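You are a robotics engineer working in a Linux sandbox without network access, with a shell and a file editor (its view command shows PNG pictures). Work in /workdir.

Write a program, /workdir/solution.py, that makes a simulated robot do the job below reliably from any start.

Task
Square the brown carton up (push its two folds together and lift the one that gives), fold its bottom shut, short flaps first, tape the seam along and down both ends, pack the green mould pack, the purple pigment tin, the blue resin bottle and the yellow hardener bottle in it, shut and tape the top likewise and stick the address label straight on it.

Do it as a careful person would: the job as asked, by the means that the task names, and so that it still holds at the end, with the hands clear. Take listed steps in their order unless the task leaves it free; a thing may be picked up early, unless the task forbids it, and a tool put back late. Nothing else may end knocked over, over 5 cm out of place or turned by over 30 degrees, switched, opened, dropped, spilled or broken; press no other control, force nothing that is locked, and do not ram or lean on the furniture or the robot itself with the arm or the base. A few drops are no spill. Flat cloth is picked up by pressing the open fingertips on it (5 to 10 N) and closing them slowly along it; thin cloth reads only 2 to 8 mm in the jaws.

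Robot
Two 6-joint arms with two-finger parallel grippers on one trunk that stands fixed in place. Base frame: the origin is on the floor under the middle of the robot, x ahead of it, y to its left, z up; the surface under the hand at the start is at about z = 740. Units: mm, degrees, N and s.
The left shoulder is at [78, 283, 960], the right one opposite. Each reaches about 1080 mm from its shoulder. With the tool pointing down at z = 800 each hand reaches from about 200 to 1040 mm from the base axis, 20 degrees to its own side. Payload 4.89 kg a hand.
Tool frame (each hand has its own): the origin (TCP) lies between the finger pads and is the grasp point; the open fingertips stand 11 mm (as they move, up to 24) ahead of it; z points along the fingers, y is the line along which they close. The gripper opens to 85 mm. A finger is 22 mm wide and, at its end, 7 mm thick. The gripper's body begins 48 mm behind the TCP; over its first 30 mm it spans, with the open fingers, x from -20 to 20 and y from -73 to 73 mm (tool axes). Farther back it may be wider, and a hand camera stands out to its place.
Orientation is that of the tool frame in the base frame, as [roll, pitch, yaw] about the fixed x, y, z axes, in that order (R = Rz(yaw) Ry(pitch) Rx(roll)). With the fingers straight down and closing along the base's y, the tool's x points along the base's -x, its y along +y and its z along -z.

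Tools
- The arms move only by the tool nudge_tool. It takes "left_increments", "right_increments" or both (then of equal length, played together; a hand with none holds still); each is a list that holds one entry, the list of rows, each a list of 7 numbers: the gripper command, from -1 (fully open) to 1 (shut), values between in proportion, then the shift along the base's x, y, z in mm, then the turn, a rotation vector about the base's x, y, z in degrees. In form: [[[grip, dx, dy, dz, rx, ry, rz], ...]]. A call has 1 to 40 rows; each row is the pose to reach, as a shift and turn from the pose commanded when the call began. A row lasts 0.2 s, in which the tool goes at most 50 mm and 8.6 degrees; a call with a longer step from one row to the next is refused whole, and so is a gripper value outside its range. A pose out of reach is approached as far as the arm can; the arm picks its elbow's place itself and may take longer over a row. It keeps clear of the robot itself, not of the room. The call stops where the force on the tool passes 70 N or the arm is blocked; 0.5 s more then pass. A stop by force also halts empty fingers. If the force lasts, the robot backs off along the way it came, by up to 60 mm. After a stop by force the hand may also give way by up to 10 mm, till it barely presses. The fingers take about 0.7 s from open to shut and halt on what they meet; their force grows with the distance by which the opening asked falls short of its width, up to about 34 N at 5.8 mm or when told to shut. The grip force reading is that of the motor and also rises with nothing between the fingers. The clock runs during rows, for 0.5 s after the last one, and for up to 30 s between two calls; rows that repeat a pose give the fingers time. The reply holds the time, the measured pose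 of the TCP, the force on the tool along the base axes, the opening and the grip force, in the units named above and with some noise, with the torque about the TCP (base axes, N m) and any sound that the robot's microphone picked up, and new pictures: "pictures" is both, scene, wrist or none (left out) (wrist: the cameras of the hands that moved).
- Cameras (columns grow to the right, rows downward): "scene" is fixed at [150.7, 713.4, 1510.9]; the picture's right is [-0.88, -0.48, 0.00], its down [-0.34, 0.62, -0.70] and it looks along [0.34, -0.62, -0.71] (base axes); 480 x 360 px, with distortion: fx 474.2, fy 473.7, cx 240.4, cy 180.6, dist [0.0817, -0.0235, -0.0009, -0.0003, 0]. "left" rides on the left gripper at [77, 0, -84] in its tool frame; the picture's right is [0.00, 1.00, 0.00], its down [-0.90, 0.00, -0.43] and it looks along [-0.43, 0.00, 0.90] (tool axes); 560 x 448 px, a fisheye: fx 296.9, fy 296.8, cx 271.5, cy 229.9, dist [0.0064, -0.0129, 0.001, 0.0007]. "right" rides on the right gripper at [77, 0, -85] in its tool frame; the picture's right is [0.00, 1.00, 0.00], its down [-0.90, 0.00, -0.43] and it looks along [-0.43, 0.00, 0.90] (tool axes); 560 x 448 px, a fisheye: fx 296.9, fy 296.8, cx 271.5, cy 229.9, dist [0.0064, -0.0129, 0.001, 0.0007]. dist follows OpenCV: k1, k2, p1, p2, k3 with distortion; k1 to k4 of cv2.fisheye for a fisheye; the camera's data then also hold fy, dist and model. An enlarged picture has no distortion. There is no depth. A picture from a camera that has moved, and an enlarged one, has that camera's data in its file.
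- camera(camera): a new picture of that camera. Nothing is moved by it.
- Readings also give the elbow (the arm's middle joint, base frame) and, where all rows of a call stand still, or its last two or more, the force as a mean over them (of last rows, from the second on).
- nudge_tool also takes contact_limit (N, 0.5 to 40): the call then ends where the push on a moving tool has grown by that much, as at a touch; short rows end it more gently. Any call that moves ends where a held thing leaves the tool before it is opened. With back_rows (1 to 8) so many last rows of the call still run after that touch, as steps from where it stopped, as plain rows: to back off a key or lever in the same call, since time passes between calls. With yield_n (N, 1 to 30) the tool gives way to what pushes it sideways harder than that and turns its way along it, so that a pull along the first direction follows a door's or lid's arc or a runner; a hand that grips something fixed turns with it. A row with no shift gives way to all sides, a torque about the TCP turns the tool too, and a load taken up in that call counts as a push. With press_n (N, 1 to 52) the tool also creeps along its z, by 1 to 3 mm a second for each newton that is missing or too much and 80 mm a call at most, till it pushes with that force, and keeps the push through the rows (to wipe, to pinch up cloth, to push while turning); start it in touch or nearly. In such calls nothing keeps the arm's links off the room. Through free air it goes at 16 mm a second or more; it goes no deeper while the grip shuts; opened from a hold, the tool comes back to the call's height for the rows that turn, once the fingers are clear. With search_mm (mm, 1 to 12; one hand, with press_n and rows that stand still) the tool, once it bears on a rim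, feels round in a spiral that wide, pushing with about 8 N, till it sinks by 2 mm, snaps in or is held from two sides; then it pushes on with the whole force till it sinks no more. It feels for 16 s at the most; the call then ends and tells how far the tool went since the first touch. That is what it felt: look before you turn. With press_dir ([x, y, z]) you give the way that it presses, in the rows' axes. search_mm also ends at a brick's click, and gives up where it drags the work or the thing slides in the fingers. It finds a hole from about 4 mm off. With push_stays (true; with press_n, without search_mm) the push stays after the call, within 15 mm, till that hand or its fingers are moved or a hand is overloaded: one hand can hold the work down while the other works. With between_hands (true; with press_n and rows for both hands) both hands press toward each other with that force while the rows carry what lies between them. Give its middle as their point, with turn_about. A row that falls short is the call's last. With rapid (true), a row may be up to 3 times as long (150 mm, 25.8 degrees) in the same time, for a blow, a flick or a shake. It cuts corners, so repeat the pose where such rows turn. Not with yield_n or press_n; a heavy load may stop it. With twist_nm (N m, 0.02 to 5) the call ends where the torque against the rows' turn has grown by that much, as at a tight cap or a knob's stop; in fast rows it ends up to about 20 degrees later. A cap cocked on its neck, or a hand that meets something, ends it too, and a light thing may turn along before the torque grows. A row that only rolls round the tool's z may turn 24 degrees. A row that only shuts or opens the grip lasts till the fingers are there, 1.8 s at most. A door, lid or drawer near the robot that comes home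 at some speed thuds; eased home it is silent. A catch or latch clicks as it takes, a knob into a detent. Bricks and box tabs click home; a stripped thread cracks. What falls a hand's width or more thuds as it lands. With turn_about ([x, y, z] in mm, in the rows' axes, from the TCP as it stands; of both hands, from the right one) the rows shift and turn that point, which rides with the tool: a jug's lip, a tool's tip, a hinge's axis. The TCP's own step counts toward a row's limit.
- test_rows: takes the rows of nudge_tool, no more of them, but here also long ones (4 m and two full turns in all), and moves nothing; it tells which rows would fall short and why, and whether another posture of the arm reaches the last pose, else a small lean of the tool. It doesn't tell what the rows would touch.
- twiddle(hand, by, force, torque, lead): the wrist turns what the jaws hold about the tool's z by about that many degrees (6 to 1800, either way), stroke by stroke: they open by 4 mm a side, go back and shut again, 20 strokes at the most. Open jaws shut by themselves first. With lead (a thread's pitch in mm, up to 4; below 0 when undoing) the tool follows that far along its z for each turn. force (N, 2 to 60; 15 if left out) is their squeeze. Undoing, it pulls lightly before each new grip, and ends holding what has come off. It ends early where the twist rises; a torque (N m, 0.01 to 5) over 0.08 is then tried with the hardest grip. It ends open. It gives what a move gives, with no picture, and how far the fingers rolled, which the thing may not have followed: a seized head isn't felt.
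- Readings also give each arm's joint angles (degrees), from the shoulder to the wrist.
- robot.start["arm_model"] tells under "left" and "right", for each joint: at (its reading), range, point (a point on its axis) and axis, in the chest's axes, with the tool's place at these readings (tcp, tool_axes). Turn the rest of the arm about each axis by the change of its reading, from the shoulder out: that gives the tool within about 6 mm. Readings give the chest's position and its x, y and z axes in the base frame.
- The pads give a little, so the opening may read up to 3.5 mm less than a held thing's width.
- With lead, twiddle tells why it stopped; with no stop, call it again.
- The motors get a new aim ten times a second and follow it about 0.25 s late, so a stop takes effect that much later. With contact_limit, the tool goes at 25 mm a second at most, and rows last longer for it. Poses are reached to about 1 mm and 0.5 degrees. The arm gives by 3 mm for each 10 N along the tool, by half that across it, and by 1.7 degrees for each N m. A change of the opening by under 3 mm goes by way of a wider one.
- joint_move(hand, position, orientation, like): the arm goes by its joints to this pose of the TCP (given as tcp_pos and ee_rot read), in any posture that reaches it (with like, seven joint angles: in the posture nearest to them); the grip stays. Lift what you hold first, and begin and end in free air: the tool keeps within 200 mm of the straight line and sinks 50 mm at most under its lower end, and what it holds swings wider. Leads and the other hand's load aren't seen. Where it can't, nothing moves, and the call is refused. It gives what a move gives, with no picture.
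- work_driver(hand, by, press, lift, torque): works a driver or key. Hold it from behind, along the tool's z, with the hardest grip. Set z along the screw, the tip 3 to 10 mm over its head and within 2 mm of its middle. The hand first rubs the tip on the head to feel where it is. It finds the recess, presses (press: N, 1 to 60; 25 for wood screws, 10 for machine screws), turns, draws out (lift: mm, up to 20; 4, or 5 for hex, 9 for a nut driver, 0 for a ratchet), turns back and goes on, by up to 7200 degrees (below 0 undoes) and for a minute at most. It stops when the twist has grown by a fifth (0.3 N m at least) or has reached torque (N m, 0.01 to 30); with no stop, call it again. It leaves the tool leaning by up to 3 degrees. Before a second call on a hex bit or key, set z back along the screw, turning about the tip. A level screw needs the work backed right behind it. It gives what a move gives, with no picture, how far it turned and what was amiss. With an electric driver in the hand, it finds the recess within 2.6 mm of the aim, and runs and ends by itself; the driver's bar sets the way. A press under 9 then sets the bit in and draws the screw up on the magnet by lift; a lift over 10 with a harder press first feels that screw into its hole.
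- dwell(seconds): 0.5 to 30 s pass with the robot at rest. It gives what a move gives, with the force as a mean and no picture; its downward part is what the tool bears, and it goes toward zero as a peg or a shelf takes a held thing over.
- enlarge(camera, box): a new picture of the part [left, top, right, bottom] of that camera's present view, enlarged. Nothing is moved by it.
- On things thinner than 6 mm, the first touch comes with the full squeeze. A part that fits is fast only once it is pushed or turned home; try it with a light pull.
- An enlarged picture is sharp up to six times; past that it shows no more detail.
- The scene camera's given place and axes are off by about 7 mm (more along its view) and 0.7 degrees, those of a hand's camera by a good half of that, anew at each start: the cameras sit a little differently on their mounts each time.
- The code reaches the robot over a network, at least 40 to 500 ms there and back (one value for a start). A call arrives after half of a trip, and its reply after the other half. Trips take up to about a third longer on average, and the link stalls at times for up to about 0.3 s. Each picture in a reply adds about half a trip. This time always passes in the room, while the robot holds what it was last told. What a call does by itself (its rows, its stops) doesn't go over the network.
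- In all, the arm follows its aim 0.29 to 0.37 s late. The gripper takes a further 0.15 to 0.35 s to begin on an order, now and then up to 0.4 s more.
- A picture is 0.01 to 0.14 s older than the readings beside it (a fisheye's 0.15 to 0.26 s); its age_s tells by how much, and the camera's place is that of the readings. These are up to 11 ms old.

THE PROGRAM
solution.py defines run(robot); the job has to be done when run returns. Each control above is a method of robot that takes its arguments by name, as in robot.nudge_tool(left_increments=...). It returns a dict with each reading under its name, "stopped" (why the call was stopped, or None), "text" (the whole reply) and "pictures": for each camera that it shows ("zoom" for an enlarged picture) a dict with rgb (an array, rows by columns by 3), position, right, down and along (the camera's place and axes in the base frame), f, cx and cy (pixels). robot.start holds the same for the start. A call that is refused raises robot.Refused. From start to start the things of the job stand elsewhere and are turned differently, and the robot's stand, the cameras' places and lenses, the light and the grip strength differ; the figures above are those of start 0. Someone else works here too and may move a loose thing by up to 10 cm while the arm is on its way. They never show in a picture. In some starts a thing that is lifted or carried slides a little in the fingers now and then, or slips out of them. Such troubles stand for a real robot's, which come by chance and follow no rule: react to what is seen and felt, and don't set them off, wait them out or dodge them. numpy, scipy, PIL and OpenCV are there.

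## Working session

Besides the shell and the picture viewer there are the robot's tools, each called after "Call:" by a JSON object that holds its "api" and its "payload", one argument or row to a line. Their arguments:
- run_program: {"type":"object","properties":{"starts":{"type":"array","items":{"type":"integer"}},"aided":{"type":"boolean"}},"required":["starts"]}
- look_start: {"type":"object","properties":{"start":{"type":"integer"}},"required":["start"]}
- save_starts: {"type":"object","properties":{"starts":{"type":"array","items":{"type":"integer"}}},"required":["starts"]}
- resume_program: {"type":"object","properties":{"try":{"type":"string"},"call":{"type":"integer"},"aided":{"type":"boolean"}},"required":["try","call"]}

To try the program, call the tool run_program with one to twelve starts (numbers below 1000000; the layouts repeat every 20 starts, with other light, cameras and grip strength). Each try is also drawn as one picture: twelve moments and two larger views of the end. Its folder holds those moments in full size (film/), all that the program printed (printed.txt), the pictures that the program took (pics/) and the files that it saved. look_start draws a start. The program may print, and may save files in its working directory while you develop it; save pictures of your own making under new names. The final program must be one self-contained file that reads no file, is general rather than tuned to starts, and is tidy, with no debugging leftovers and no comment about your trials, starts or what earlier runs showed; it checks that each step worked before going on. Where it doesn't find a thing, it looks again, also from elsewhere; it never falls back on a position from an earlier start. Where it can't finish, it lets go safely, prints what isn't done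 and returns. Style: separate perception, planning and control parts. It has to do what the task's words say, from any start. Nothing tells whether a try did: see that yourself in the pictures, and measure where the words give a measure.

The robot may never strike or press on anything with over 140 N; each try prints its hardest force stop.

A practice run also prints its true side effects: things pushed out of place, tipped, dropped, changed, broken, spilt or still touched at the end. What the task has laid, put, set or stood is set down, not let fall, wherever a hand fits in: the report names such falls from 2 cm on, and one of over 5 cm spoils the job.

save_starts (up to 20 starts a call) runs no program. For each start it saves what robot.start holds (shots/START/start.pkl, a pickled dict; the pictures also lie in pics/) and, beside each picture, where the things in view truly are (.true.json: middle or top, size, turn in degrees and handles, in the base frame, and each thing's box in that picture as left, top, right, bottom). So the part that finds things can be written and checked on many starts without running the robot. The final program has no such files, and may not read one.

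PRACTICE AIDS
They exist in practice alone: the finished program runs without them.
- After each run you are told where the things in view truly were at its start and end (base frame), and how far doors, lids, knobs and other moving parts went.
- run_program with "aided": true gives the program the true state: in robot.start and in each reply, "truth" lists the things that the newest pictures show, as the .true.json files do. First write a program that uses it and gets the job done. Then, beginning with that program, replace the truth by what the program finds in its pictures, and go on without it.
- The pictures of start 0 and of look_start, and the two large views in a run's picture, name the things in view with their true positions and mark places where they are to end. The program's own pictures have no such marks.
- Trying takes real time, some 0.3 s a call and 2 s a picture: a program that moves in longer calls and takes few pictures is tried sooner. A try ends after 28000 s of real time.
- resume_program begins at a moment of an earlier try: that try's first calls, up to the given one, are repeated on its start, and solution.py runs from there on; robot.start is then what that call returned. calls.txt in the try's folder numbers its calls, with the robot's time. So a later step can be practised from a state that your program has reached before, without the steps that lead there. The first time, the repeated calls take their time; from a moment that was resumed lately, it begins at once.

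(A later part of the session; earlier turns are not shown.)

```bash
cd /workdir && cat eyes.py | sed -n 330,640p
```

```text
        pictures = [picture for reply in replies for picture in self.pictures(reply, {})]
        self.mounts = calibrate(pictures)
        self.wood = {hand: wood_colour([picture for picture in pictures if picture.hand == hand]) for hand in HANDS}
        return [picture for reply in replies for picture in self.pictures(reply, {})]


# ================================================================ perception: the things on the bench


def item_marks(item):
    body, half = item.height - 1.6 * item.cap, item.width / 2
    if item.cap:
        return [(item.colour, body - 8, ring(half - 5), 0.4), (item.colour, 15, ring(half / 2), 0.3), (item.colour, body / 2, ring(half + 7), -0.3),
                ("white", item.height, ring(item.cap - 4), 0.4), ("white", item.height, ring(item.cap + 5), -0.3)]
    inner, outer = (rectangle((-r, r), (-r, r), 0, 12)[:, 0] if item.square else ring(r) for r in (half - 4, half + 5))
    return [(item.colour, body - 2, inner, 0.6), (item.colour, body / 2, ring(half / 2), 0.4), (item.colour, body - 2, outer, -0.5)]


def item_parts(item):
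    half = item.width / 2
    if item.square:
        return [(item.colour, item.block(Frame()).corners(), 1.0)]
    body = [(half, 0), (half, item.height - 28), (item.cap, item.height - 19)] if item.cap else [(half, 0), (half, item.height)]
    parts = [(item.colour, body, 0.7), ("cap", [(item.cap, item.height - 15), (item.cap, item.height)], 0.3)] if item.cap else [(item.colour, body, 1.0)]
    return [(colour, np.vstack([ring(radius, count=20) + z * Z for radius, z in profile]), weight) for colour, profile, weight in parts]


def fit_item(pictures, item, feet):
    """The pose near one of some rough ones in which an item's outline fits best, and its score."""
    parts = item_parts(item)
    foot, score = fit_silhouettes(pictures, parts, feet, 21, 3, (0.15, 0.4))
    for step in (1.5, 0.5):
        middle, turns = item.middle(foot), np.arange(-3, 4) * 1.7 * step if len(feet) > 1 else [0]
        feet = [Frame(middle, rz(yaw)) @ (foot - middle) for yaw in turns]
        foot, score = fit_silhouettes(pictures, parts, feet, 3 * step, step, (0.05, 0.12, 0.3))
    return foot, score


def fit_standing(pictures, item, place, base):
    half = item.width / 2
    foot, score = fit_item(pictures, item, [on_table(*place[:2], yaw, base) for yaw in range(0, 90 if item.square else 1, 10)])
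    edges = rectangle((-half, half), (-half, half), item.height, 6) if item.square else circle(item.cap or half, item.height)
    return align([(picture, edges) for picture in pictures], foot, 2, 2 * item.square)[0], score


def fit_lying(pictures, item, place, base):
    return fit_item(pictures, item, [item.lying(*place[:2], yaw, base) for yaw in range(0, 360 if item.cap else 180, 12)])


def find_item(pictures, item, window, base=TABLE, allowed=None):
    """The foot of an item that stands upright, or None."""
    rough, score = spot(pictures, item_marks(item), window, np.arange(0, 90, 7.5) if item.square else [0.0], base=base, allowed=allowed)
    return fit_standing(pictures, item, rough.p, base)[0] if score > 0.38 else None


ITEM_SEEN = 0.2  # the least score of an item's outline


def refind_item(pictures, item, foot):
    """An item that rests about as it is known to, or None."""
    fit, base = (fit_standing, foot.p[2]) if stands(foot) else (fit_lying, foot.p[2] - item.width / 2)
    found, score = fit(pictures, item, item.middle(foot), base)
    return found if score > ITEM_SEEN else None


def find_fallen(pictures, item, window, floors):
    """An item that stands or lies anywhere in a window, or None. `floors` gives the heights on which it may rest at a point."""
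    marks, places = [(item.colour, 28, np.vstack([ring(7), ring(15)]), 1.0), (item.colour, 28, ring(62, count=20), -1.0)], []
    for _ in range(2):
        places.append(spot(pictures, marks, window, [0.0], 5.0, allowed=lambda grid: np.all([norm(grid - other[:2]) > 45 for other in places], 0))[0].p)
    fits = [(foot, score + 0.03 * stands(foot) - 0.001 * (base - floors(place)[0]))
            for place in places for base in floors(place) for foot, score in (fit(pictures, item, place, base) for fit in (fit_standing, fit_lying))]
    foot, score = max(fits, key=lambda fit: fit[1])
    return foot if score > ITEM_SEEN + 0.05 else None


GUN_MARKS = [("red", 53, ring(26, *ROLL[:2]), 0.3), ("orange", 53, ring(46, *ROLL[:2]), 0.3), ("red", 53, ring(46, *ROLL[:2]), -0.3),
             ("red", 40, patch(range(-145, -35, 12), (-24, -12)), 0.4), ("red", 40, patch(range(-145, -35, 12), (-37, 1)), -0.3)]
GUN_EDGES = np.vstack([circle(38, 53, *ROLL[:2], 28), circle(54.5, 53, *ROLL[:2], 28),
                       line((-145, -29, 40), (-35, -29, 40), 5), line((-145, -7, 40), (-35, -7, 40), 5)])


def find_gun(pictures, window, yaws=np.arange(0, 360, 6)):
    gun, score = spot(pictures, GUN_MARKS, window, yaws, 5.0)
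    return align([(picture, GUN_EDGES) for picture in pictures], gun, 4, 3)[0] + GUN_HEIGHT * Z if score > 0.42 else None


LABEL_MARKS = [("white", LABEL_HEIGHT, np.vstack([patch(range(-45, 50, 10), (-23, 23)), patch((-46, 46), (-12, 0, 12))]), 0.7),
               ("white", LABEL_HEIGHT, np.vstack([patch(range(-45, 50, 10), (-33, 33)), patch((-57, 58), (-12, 0, 12))]), -0.7),
               ("dark", 10, patch(range(25, 140, 20), (-25, 0, 25)), 0.3)]
LABEL_EDGES = rectangle((-50, 50), (-27, 27), LABEL_HEIGHT - 0.5, 6)


def find_label(pictures, window, yaws=np.arange(0, 360, 6)):
    label, score = spot(pictures, LABEL_MARKS, window, yaws)
    return align([(picture, LABEL_EDGES) for picture in pictures], label, 4, 4)[0] if score > 0.5 else None


LEAFLET_MARKS = [("white", 8, patch((12,), range(-200, 201, 20)), 0.6), ("white", 8, patch((-8,), range(-200, 201, 20)), -0.6),
                 ("white", 8, patch((10, 20), (-202, 202)), 0.2), ("white", 8, patch((5, 12), (-222, 222)), -0.2),
                 ("white", 140, patch((102,), range(-200, 201, 20)), 0.2)]


def find_leaflets(pictures):
    """The leaflets that lean on the wall."""
    found = []
    for _ in range(2):
        def apart(places):
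            return np.all([norm(places - other.p[:2]) > 400 for other in found], 0)

        leaflet, score = spot(pictures, LEAFLET_MARKS, BENCH, np.arange(-60, 61, 3), 6.0, allowed=apart)
        found += [leaflet] * (score > 0.65)
    return found


FLAT_EDGES = np.vstack([line((s * x0, y0, z), (s * x1, y1, z), gap) for s in (1, -1) for x0, y0, x1, y1, z, gap in (
    (112, 155, 112, 30, 9, 10), (116, 25, 116, -158, 10, 10), (47, 155, 47, 30, 9, 14), (51, 25, 51, -158, 10, 14),
    (53, 30, 110, 30, 11, 4), (53, 26, 110, 26, 11, 4), (0, 157, 110, 156, 7, 10), (0, -163, 50, -163, 7, 10), (53, -159, 114, -159, 7, 10))])
FLAT_MARKS = [("card", 9, patch((-100, -75, -25, 25, 75, 100), (-145, -100, -50, 0, 55, 100, 145)), 1.0),
              ("card", 9, np.vstack([patch((-128, 128), range(-150, 151, 30)), patch(range(-100, 101, 25), (-175, 170))]), -0.7)]


def find_flat(pictures, window):
    rough, score = spot(pictures, FLAT_MARKS, window, np.arange(0, 180, 5), 6.0)
    views = [(picture, FLAT_EDGES) for picture in pictures]
    return max((align(views, rough.turned(half), 15, 6) for half in (0, 180)), key=lambda found: found[1])[0] if score > 0.55 else None


class Clutter:
    """The other things on the craft mat, as one low obstacle."""

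    top = TABLE + 66

    def __init__(self, pictures, known):
        self.view = Mosaic(pictures, TABLE + 2)
        mat = ndimage.binary_opening(self.view.colour("mat") > 0.4, iterations=4)
        parts, count = ndimage.label(mat)
        mat &= (np.bincount(parts.ravel()) > 1200)[parts]
        self.mat = self.view.grid[mat]
        inside = np.zeros(mat.shape, np.uint8)
        if mat.any():
            cv2.fillConvexPoly(inside, cv2.convexHull(np.argwhere(mat)[:, ::-1].astype(np.int32)), 1)
        taken = inside.astype(bool) & (self.view.colour("mat") < 0.3) & (self.view.colour("wood") * ~ndimage.binary_erosion(inside, iterations=8) < 0.5)
        for block in known:
            taken &= block.distance(self.view.grid * (1, 1, 0) + block.frame.p[2] * Z) > 6
        taken = ndimage.binary_opening(taken, iterations=5)
        self.free = (ndimage.distance_transform_edt(~taken) * self.view.step - 2 if taken.any() else np.full(mat.shape, 500)).astype(np.float32)

    def distance(self, points):
        pixels = np.clip(self.view.project(points), 0, np.array(self.free.shape[::-1]) - 1)
        aside, above = sample(self.free, pixels), points[..., 2] - self.top
        return np.hypot(np.maximum(aside, 0), np.maximum(above, 0)) + np.minimum(np.maximum(aside, above), 0)


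def find_bench(pictures):
    """Everything on the bench, and the names of what was not found."""
    flat, gun, label, leaflets = find_flat(pictures, BENCH), find_gun(pictures, BENCH), find_label(pictures, BENCH), find_leaflets(pictures)

    def before_leaflets(places):
        return np.all([(places - leaflet.p[:2]) @ leaflet.R[:2, 0] < 10 + 500 * (np.abs((places - leaflet.p[:2]) @ leaflet.R[:2, 1]) > 215)
                       for leaflet in leaflets], 0)

    goods = {item: find_item(pictures, item, BENCH, allowed=before_leaflets) for item in GOODS}
    named = {"carton": flat, "tape gun": gun, "label": label, **{item.name: foot for item, foot in goods.items()}}
    missing = [name for name, pose in named.items() if pose is None]
    if missing:
        return None, missing
    known = [flat_block(flat), *gun_blocks(gun), *feeder_blocks(label), *(item.block(foot) for item, foot in goods.items())]
    clutter = Clutter(pictures, known)
    footprints = [*(block.corners() for block in known), *(leaflet @ patch((0,), (-210, 210)) for leaflet in leaflets), clutter.mat]
    fixed = [clutter, *feeder_blocks(label), *(block for leaflet in leaflets for block in leaflet_blocks(leaflet))]
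    return Bench(fixed, ConvexHull(np.vstack(footprints)[:, :2]).equations, flat, gun, label, goods), []


# ================================================================ perception: the carton and what the hands hold


CARTON_SEEN = 0.12  # the least score of a carton's edges


def in_sight(picture, points, blocks):
    """Which points a picture shows, with some blocks in the way."""
    shown = sample(picture.open, picture.project(points)) > 0.99
    for block in blocks:
        eye, rays = block.frame.inverse() @ picture.frame.p, (points - picture.frame.p) @ block.frame.R + 1e-9
        cuts = (np.array([-block.half, block.half])[:, None] - eye) / rays
        enter, leave = cuts.min(0).max(-1), cuts.max(0).min(-1)
        shown &= (enter > leave) | ((1 - enter) * norm(rays) < 2.5)
    return shown


def panel_views(pictures, carton, panels, frame=Frame()):
    """The edges of some of the carton's panels that each picture shows, in a frame."""
    edges = []
    for panel in panels:
        x, y, z = panel.half
        for face in (-x, x):
            edges.append(outline(panel.frame @ [(face, -y, -z), (face, y, -z), (face, y, z), (face, -y, z)], 12))
    edges, blocks = np.vstack(edges), carton.panels()
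    local = (edges - [frame.p, (0, 0, 0)]) @ frame.R
    return [(picture, local[in_sight(picture, edges[:, 0], blocks)]) for picture in pictures]


def panel_score(pictures, carton, panels, blur):
    return match_edges(panel_views(pictures, carton, panels), Frame(), np.zeros((1, 3)), blur)[0]


def place_carton(pictures, carton, reach, turn_reach):
    """Shifts and turns the carton on the table to fit the pictures. Returns it with its score."""
    level_frame = Frame(carton.frame.p)
    found, score = align(panel_views(pictures, carton, carton.panels(), level_frame), level_frame, reach, turn_reach)
    return carton.changed(frame=found @ level_frame.inverse() @ carton.frame), score


def best_value(score, middle, reach):
    """The angle near a guess with the highest score(angle, blur)."""
    for step, blur in ((4.0, 1.5), (1.0, 0.7)):
        middle = best_of(middle + np.arange(-reach, reach + 0.1, step), lambda angle: score(angle, blur))[0]
        reach = step
    return middle


def find_skew(pictures, carton, reach):
    """The carton with how far it is from square, and its score."""
    def leaning_by(skew):
        return carton.changed(skew=skew, frame=carton.frame + (carton.wall(under).p - carton.changed(skew=skew).wall(under).p))

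    under = min((1, 3), key=lambda k: carton.wall(k).p[2])
    carton = max((place_carton(pictures, leaning_by(skew), 36, 9) for skew in range(-reach, reach + 1, 6)), key=lambda fit: fit[1])[0]
    return max((place_carton(pictures, leaning_by(carton.skew + more), 6, 2) for more in range(-4, 5)), key=lambda fit: fit[1])


def find_flaps(pictures, carton, walls, reach=32):
    """The carton with the measured angles of some of its upper flaps."""
    for wall in walls:
        def bent(angle):
            return carton.changed(upper=np.where(np.arange(4) == wall, angle, carton.upper))

        carton = bent(best_value(lambda angle, blur: panel_score(pictures, bent(angle), [bent(angle).flap(wall)], blur), carton.upper[wall], reach))
    return carton


def taped_share(pictures, carton, face, start, end):
    """The share of a line on a face of the carton (x outward) along which it is more orange than at both sides."""
    points = line((0, 0, start), (0, 0, end), 4)[:, 0]
    lanes = [face @ (points + y * Y) for y in (-10, 10, -48, 48)]
    tints = np.full((len(pictures), len(points)), np.nan)
    for tint, picture in zip(tints, pictures):
        shown = np.all([in_sight(picture, lane, carton.panels()) for lane in lanes], 0)
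        shown &= unit(picture.frame.p - lanes[0]) @ face.R[:, 0] > cos(76)
        warmth = [sample(picture.logs, picture.project(lane)) @ vec(1, 0, -1) for lane in lanes]
        tint[shown] = (np.min(warmth[:2], 0) - np.max(warmth[2:], 0))[shown]
    seen = np.isfinite(tints).any(0)
    return (np.nanmax(tints[:, seen], 0) > 0.15).mean() if seen.mean() > 0.5 else None


def find_tape(pictures, carton):
    """The taped shares of the seam and of its two ends; None for one that no picture shows."""
    ends = [(carton.wall(k) @ Frame(BOARD * X), TOP - 8, TOP - 42) for k in (0, 2)]
    return [taped_share(pictures, carton, *strip) for strip in [(carton.frame @ Frame((TOP + 1) * Z, ry(-90)), -90, 90), *ends]]


def find_grip(picture, tool):
    """The tool's pose in the gun's frame, from the rim of the roll's hub in the hand's own camera; None if it shows no hub."""
    def grip(values):
        return Frame(USUAL_GRIP.p + values[:3], ry(values[3]) @ USUAL_GRIP.R)

    def misses(values):
        eye = grip(values) @ tool.inverse() @ picture.frame
        rays = sights @ eye.R.T
        points = eye.p + rays * ((HUB_FACE - eye.p[2]) / rays[:, 2:])
        return np.append(norm((points - ROLL)[:, :2]) - HUB_RADIUS, values * (0.02, 1.5, 0.05, 0.02))

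    logs = cv2.GaussianBlur(picture.logs, (0, 0), 1.0)
    red = ndimage.binary_opening((logs[..., 0] - logs[..., 1] > 0.3) & (logs[..., 2] > logs[..., 1] - 0.1), iterations=3)
    blobs = cv2.findContours(red.astype(np.uint8), cv2.RETR_EXTERNAL, cv2.CHAIN_APPROX_NONE)[0]
    blobs = [blob[:, 0] for blob in blobs if cv2.contourArea(blob) > 5000 and blob[:, 0, 1].min() < picture.middle[1] - 100]
    if not blobs:
        return None
    rim = max(blobs, key=len)
    sights = picture.sights(rim[rim[:, 1] > 4].astype(float))
    fit = least_squares(misses, np.zeros(4), loss="soft_l1", f_scale=0.3)
    return grip(fit.x) if np.median(np.abs(fit.fun)) < 0.6 else None


def find_held_label(picture, tool):
    """How the label in the fingers is shifted and turned from its usual seat, from the other hand's picture; None if it shows none."""
    def fit(droop):
        steps = [vec(cos(angle), 0, -sin(angle)) * LABEL_PART for angle in (droop, 1.25 * droop)]
        spine = np.vstack([X * (PINCH - 50), np.cumsum([X * (LABEL_PART - 50), *steps], 0)])
        edges = outline(np.vstack([spine + 27 * Y, spine[::-1] - 27 * Y]), 5)
        return (*align([(picture, edges[edges[:, 0, 0] > spine[0, 0] + 1])], pinched_label(tool), 15, 24), spine)

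    label, score, spine = max(map(fit, range(0, 25, 4)), key=lambda found: found[1])
    margins = label @ np.vstack([line(spine[1] + y * Y, spine[3] + y * Y)[:, 0] for y in (-24, 24)])
    white = sample(picture.colour("cap"), picture.project(margins)).mean()
    return pinched_label(tool).inverse() @ label if score > 0.3 and white > 0.5 else None


def find_stuck_label(pictures, place):
    """The label on the carton near its intended place, or None."""
    marks = [(colour, 0, points, weight) for colour, _, points, weight in LABEL_MARKS[:2]]
    label, score = spot(pictures, marks, around(place.p, 50), place.yaw + np.arange(-40, 41, 5), base=place.p[2])
    return align([(picture, LABEL_EDGES * (1, 1, 0)) for picture in pictures], label, 4, 4)[0] if score > 0.3 else None
```

```bash
cd /workdir && sleep 500; cat v/f0.txt v/f1.txt | cut -c1-420
```

```text
    carton [435.9  92.3 740. ] ['l lim96(j2@20/39) self226 fore122 trunk60 table13 | r lim138(j2@4/39) self308 fore114 trunk60 table66 | mutual144 | ob -9 [109. 109.  50.] ball [455. 291. 798.  21.]']
20 415,55,0 465,55,0 sim 103 calls 55 cpu 21 pu15 bl25 ye28 | ca45 MOVED(car [45. 28.]) FAILED square the carton up: there is no room for the hands at the carton ['square:524', 'approach:79', 'approach:358', 'require:55']
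22 465,55,0 515,55,0 sim 783 calls 372 cpu 17 ye26 MOVED(gre [-33.   5.]) gr23 | ca30 | ca28 ca31 ca45 | ca26 ca45 | gu32 ca38 | ca30 ca20 | ca45 | gr29 | pu29 | bl13 | ye22 | ca26 ca45 | gu45 ca38 | la38 !fixed-30@peel:727 ca24 |
24 465,-20,-15 465,5,-30 sim 800 calls 374 cpu 46 gr24 ye15 | ca10 | ca29 ca39 ca31 | ca26 ca45 | gu9 ca38 | ca29 ca26 | ca45 | gr14 | MOVED(pur [31. 21.]) pu23 | bl8 | ye45 | ca26 ca21 | gu44 ca12 | la40 !fixed-30@peel:727 ca14 !arms-0@label:753 |
26 490,30,0 490,30,0 sim 876 calls 414 cpu 41 bl45 gr9 | ca6 ca24 | ca12 ca24 ca39 | ca26 ca45 | gu24 ca12 | ca33 ca26 | ca45 | MOVED(gre [-30.  80.]) gr43 | MOVED(pur [-2. 66.]) pu45 SLIP(purple up 472,43 in) pu1 pu42 | bl29 | ye45 | ca26 ca43 | gu45 ca6 | la16 !fixed-25@peel:727 ca21 |
28 415,55,0 490,55,0 sim 767 calls 360 cpu 23 MOVED(blu [ 38. -37.]) bl35 ye35 | ca10 | ca29 ca45 | ca25 ca45 | gu45 ca38 | ca40 ca19 | ca24 | gr29 | pu7 | bl23 | ye31 | ca26 ca31 | gu45 ca38 | la31 !fixed-32@peel:727 ca17 |
30 515,30,0 515,30,0 sim 807 calls 380 cpu 25 pu20 bl40 gr19 | ca42 ca26 | ca22 ca24 | ca26 ca45 | gu45 ca38 | ca25 ca17 | ca41 | gr12 | pu21 | bl21 | MOVED(yel [44. 41.]) ye24 | ca26 ca45 | gu45 ca31 | la26 !fixed-32@peel:727 ca20 |
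32 515,30,0 515,30,0 sim 782 calls 366 cpu 21 gr27 ye21 | ca32 ca20 | ca31 ca33 | ca26 ca45 | MOVED(gun [ 30. -15.]) gu45 ca22 | ca37 ca19 | ca45 | gr25 | pu29 | bl16 | ye21 | ca26 ca45 | gu45 ca37 | la41 !fixed-32@peel:727 ca19 |
34 415,105,0 490,80,0 sim 849 calls 405 cpu 31 gr22 pu20 ye45 | ca24 | ca17 ca45 | ca26 ca45 | gu17 ca38 | ca25 ca16 | ca20 | gr24 | pu32 SLIP(purple up 534,219) MOVED(pur [20. 66.]) pu25 pu22 SLIP(purple up 450,88 in) | MOVED(blu [-45.  -7.]) bl24 | ye24 | ca26 ca45 | gu26 ca33 | la36 !fixed-32@peel:727 ca13 |
36 565,30,0 565,30,0 sim 714 calls 330 cpu 5 | ca40 | ca38 ca44 | ca26 ca45 | gu17 ca38 | ca45 ca36 | ca45 | MOVED(gre [ 24. -22.]) gr14 | pu21 | bl30 | ye23 | ca26 ca45 | gu45 ca38 | la27 !fixed-32@peel:727 ca20 |
38 515,80,0 515,130,0 sim 537 calls 261 cpu 21 gr23 MOVED(blu [ -3. -35.]) bl34 | ca25 ca17 | ca21 ca34 | ca26 ca45 | gu14 !fixed-26@lift_gun:620 !fixed-16@lift_gun:621 !fixed-19@lift_gun:622 ca38 !fixed-18@return_gun:635 !fixed-26@return_gun:636 | ca30 ca30 | ca45 | ye27 gr28 gr28 MOVED(gre [39. 18.]) gr27 gr27 gr27 FAILED pack the green mould pack: the fingers get no hold on the green mould pack ['pack:481', 'stow:
40 415,55,0 465,55,0 sim 793 calls 380 cpu 30 pu15 bl25 ye28 | ca45 ca15 | ca21 ca45 | ca26 ca45 | gu38 ca38 | ca31 ca19 | ca32 | MOVED(gre [-26.  46.]) gr36 | pu19 | bl23 | ye21 | ca26 ca25 | gu45 ca14 | la40 !fixed-30@peel:727 ca15 |
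42 465,55,0 515,55,0 sim 791 calls 376 cpu 22 MOVED(yel [  7. -98.]) ye26 gr30 | ca21 | ca32 ca38 ca45 | ca26 ca45 | gu39 ca38 | ca30 ca20 | ca45 | gr22 | MOVED(pur [44.  2.]) pu22 | bl13 | ye21 | ca26 ca45 | gu45 ca38 | la39 !fixed-30@peel:727 ca21 |
44 465,-20,-15 465,5,-30 sim 829 calls 388 cpu 59 MOVED(gre [ 70. -20.]) gr24 ye15 SLIP(yellow up 520,-212) MOVED(yel [-85. -37.]) ye22 | ca10 | ca28 ca37 ca28 | ca26 ca45 | gu10 ca38 | ca33 ca26 | ca45 | gr19 | pu21 | bl8 | ye28 | ca26 ca15 | gu45 ca3 | la40 !fixed-30@peel:727 ca14 !arms-0@label:753 |
46 490,30,0 490,30,0 sim 828 calls 385 cpu 38 bl45 gr9 | ca6 MOVED(car [27. 21.]) ca17 | ca19 ca25 ca18 | ca24 ca45 | gu21 ca31 | ca33 ca26 | ca44 | gr28 | pu21 | MOVED(blu [-58. -52.]) bl3 | ye45 | ca26 ca42 | gu45 ca12 | la16 !fixed-25@peel:727 ca22 |
    blue resin bottle [567.7 137.2 759. ] ['l lim216(j5@0/7) self478 fore140 trunk60 table64 | ob -11 [  4. 186.  65.] ball [580. 151. 872.  19.]']
48 415,55,0 490,55,0 sim 499 calls 241 cpu 20 bl27 ye35 | ca10 | ca25 ca45 | ca26 ca45 | gu45 ca38 | ca45 ca15 | ca24 | gr22 | pu9 | bl35 SLIP(blue up 668,205) bl33 SLIP(blue lies 595,167) FAILED pack the blue resin bottle: there is no room for the hands at the blue resin bottle ['pack:485', 'park:437', 'grasp:72', 'grasp:374', 'approach:79', 'approach:358', 'require:55']
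50 515,30,0 515,30,0 sim 922 calls 441 cpu 36 MOVED(pur [ 3. 34.]) MOVED(blu [10. 65.]) bl29 SLIP(blue lies 544,-194) bl20 bl45 pu21 SLIP(purple up 533,-185) pu23 gr19 | ca42 ca30 | ca16 ca30 | ca26 ca45 | gu45 ca38 | ca26 ca18 | ca45 | gr22 | pu18 | bl37 | ye30 SLIP(yellow up 523,43 in) ye5 | ca26 ca45 | gu45 ca38 | la26 !fixed-32@peel:727 ca20 |
52 515,30,0 515,30,0 sim 885 calls 414 cpu 21 gr27 SLIP(green up 329,164) MOVED(gre [26. 63.]) gr24 ye21 | ca32 ca20 | ca31 ca33 | ca26 ca45 | gu37 ca21 | ca25 ca20 | ca45 | gr36 | pu26 | bl13 SLIP(blue lies 347,67) bl38 MOVED(blu [39. 66.]) bl39 | ye21 | ca26 ca45 | gu37 ca25 | la41 !fixed-32@peel:727 ca21 |
54 415,105,0 490,80,0 sim 844 calls 403 cpu 26 MOVED(gre [  5. -42.]) gr10 MOVED(pur [-8. 31.]) pu20 ye45 SLIP(yellow up 559,284) !ease-17@transfer:422 ye41 | ca25 | ca22 ca45 | ca26 ca45 | gu17 ca38 | ca22 ca15 | ca17 | gr20 SLIP(green up 339,-118) gr25 | pu25 | bl18 | ye25 | ca26 ca44 | gu26 ca29 | la36 !fixed-32@peel:727 ca14 |
56 565,30,0 565,30,0 sim 709 calls 326 cpu 7 | ca40 | ca35 ca45 | ca15 ca45 | gu26 ca38 | ca44 ca36 | ca45 | gr17 | pu21 | bl30 | ye23 | ca21 ca45 | gu45 ca38 | la27 !fixed-32@peel:727 ca25 |
21 465,30,-15 515,55,0 sim 854 calls 411 cpu 38 gr29 bl25 | ca25 ca25 | ca28 ca45 | ca26 ca45 | gu9 ca38 | ca30 ca20 | ca45 | gr28 SLIP(green up 463,-162) gr38 SLIP(green up 523,43 in) gr8 SLIP(green up 513,33 in) gr8 | MOVED(pur [  1. -74.]) pu7 | bl21 | ye17 | ca26 ca45 | gu45 ca31 | la25 !fixed-32@peel:727 ca21 |
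    gun [509.7 189.6 769. ] ['r lim160(j5@9/13) self497 fore111 trunk60 table66 | ob -0 [  4. 186.  65.] ball [436.  24. 999.  42.]']
23 515,5,0 515,30,0 sim 200 calls 85 cpu 7 pu21 | ca30 ca21 | ca21 ca24 | ca23 ca45 | MOVED(gun [  7. -73.]) FAILED tape its bottom: there is no room for the hands at the gun ['tape:700', 'grasp:72', 'grasp:374', 'approach:79', 'approach:358', 'require:55']
25 515,55,0 515,55,0 sim 826 calls 389 cpu 21 MOVED(yel [  5. -46.]) ye20 MOVED(blu [-42.  41.]) bl33 | ca15 | ca24 ca27 | ca26 ca45 | gu29 !fixed-17@lift_gun:620 !fixed-10@lift_gun:621 !fixed-19@lift_gun:622 ca38 !fixed-18@return_gun:635 !fixed-17@return_gun:636 | ca26 ca29 | ca45 | gr16 SLIP(green up 491,-122) gr21 gr25 | pu12 | bl28 | ye18 | ca26 ca45 | gu45 !fixed-17@lift_gun:620 !fixed-10@lift_gun:621 !fixed-19@
    gun [415.9 201.6 769. ] ['r lim101(j0@3/14) self483 fore84 trunk60 table58 | ob -3 [  4. 186.  65.] ball [329.  25. 956.  42.]']
27 465,30,-15 465,30,-30 sim 238 calls 108 cpu 50 gr21 SLIP(green up 241,-203) MOVED(gre [  5. -73.]) gr26 | ca17 | ca18 ca23 ca28 | ca26 ca45 | MOVED(gun [ 35. -45.]) FAILED tape its bottom: there is no room for the hands at the gun ['tape:700', 'grasp:72', 'grasp:374', 'approach:79', 'approach:358', 'require:55']
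29 490,80,0 490,80,0 sim 816 calls 377 cpu 54 MOVED(blu [-25.  19.]) bl22 SLIP(blue up 515,33) bl27 MOVED(yel [-52.   2.]) ye21 | ca13 | ca21 ca45 | ca26 ca45 | gu22 ca38 | ca21 ca18 | ca45 | gr30 | pu45 | bl29 | ye45 | ca26 ca37 | gu45 ca9 | la10 !fixed-25@peel:727 ca31 |
31 565,30,0 565,30,0 sim 867 calls 400 cpu 48 gr28 SLIP(green up 708,-201) gr29 MOVED(pur [-16.  47.]) pu45 SLIP(purple up 473,-2) pu45 MOVED(blu [51. 13.]) bl19 | ca28 | ca28 ca37 | ca26 ca45 | gu13 ca38 | ca43 ca39 | ca45 | gr28 | pu22 | bl30 | ye27 | ca20 ca45 | gu22 ca38 | la22 !fixed-25@peel:727 ca25 |
    carton [564.9 156.4 856. ] ['l lim206(j2@2/16) self410 fore110 trunk60 table223 | r lim-21(j2@0/16) self490 fore176 trunk60 table259 | mutual33 | ob 60 [ 14. 424. 330.] ball [767. 216. 929.  27.]']
33 565,155,15 515,180,15 sim 308 calls 149 cpu 50 gr35 MOVED(pur [25. 22.]) pu25 SLIP(purple up 618,-118) pu8 bl23 ye45 | ca32 ca19 | ca18 ca45 | ca19 ca45 | gu18 FAILED tape its bottom: there is no room for the hands at the carton ['tape:704', 'lay_strip:661', 'aim_gun:651', 'approach:79', 'approach:358', 'require:55']
35 515,30,0 515,30,0 sim 834 calls 396 cpu 33 MOVED(gre [-29.   9.]) gr34 | ca6 MOVED(car [29.  8.]) bl28 SLIP(blue lies 738,-68) bl18 ca36 | ca17 ca19 ca34 | ca19 ca45 | gu39 ca38 | ca12 ca25 | ca35 | gr19 | pu17 | bl45 | ye45 | ca20 ca24 | gu45 ca38 | la38 !fixed-30@peel:727 ca22 |
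37 465,30,0 515,30,0 sim 836 calls 395 cpu 23 ye33 MOVED(blu [ 3. 79.]) bl36 | ca17 ca19 | ca24 ca39 | ca26 ca45 | gu40 ca38 | ca33 ca16 | ca45 | gr21 SLIP(green up 436,-101) gr10 SLIP(green up 421,-122) gr12 | pu45 | bl36 | MOVED(yel [24. 48.]) ye26 | ca26 ca45 | gu45 ca21 | la39 !fixed-32@peel:727 ca19 |
39 515,30,0 515,30,0 sim 792 calls 371 cpu 55 gr21 bl30 | ca20 ca21 | ca16 ca43 | ca26 ca45 | gu32 ca38 | ca30 ca17 | ca29 | gr14 | pu45 | MOVED(blu [39. -6.]) bl26 | MOVED(yel [-81.  -9.]) ye14 | ca26 ca40 | gu45 ca38 | la42 !fixed-32@peel:727 ca24 |
41 465,30,-15 515,55,0 sim 772 calls 366 cpu 40 gr29 bl25 | ca25 ca25 | ca25 ca45 | ca26 ca45 | gu8 ca38 | ca30 ca20 | ca45 | gr28 | pu21 | bl21 | ye17 | ca26 ca45 | MOVED(gun [-22. -32.]) gu18 ca34 | la25 !fixed-32@peel:727 ca23 |
43 515,5,0 515,30,0 sim 746 calls 348 cpu 11 pu21 | ca30 ca21 | ca21 ca24 | ca26 ca45 | gu20 ca5 | ca22 ca19 | ca45 | gr29 | pu22 | bl8 | ye30 | ca26 ca45 | gu45 ca22 | la24 !fixed-32@peel:727 ca19 |
45 515,55,0 515,55,0 sim 837 calls 389 cpu 25 ye22 bl11 | ca15 | ca23 ca27 | ca26 ca45 | gu30 !fixed-17@lift_gun:620 !fixed-10@lift_gun:621 !fixed-19@lift_gun:622 ca38 !fixed-17@return_gun:635 !fixed-16@return_gun:636 | ca32 ca29 | ca45 | MOVED(gre [19. 62.]) gr12 | pu4 SLIP(purple up 385,-2) pu19 MOVED(pur [-37.  21.]) pu23 | bl22 | ye15 | ca26 ca45 | gu45 !fixed-17@lift_gun:620 !fixed-10@lift_gun:621 !fixed-19@lift
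    blue resin bottle [ 622.8 -359.5  759. ] ['r lim98(j5@0/7) self490 fore91 trunk60 table64 | ob -10 [ 14. 424. 330.] ball [ 707. -371.  854.   19.]']
47 465,30,-15 465,30,-30 sim 454 calls 213 cpu 36 gr21 | ca16 | ca16 ca24 | ca26 ca45 | gu29 ca38 | ca35 ca28 | ca38 | gr22 | pu45 | bl20 SLIP(blue lies 658,-341) FAILED pack the blue resin bottle: there is no room for the hands at the blue resin bottle ['pack:485', 'park:437', 'grasp:72', 'grasp:374', 'approach:79', 'approach:358', 'require:55']
```

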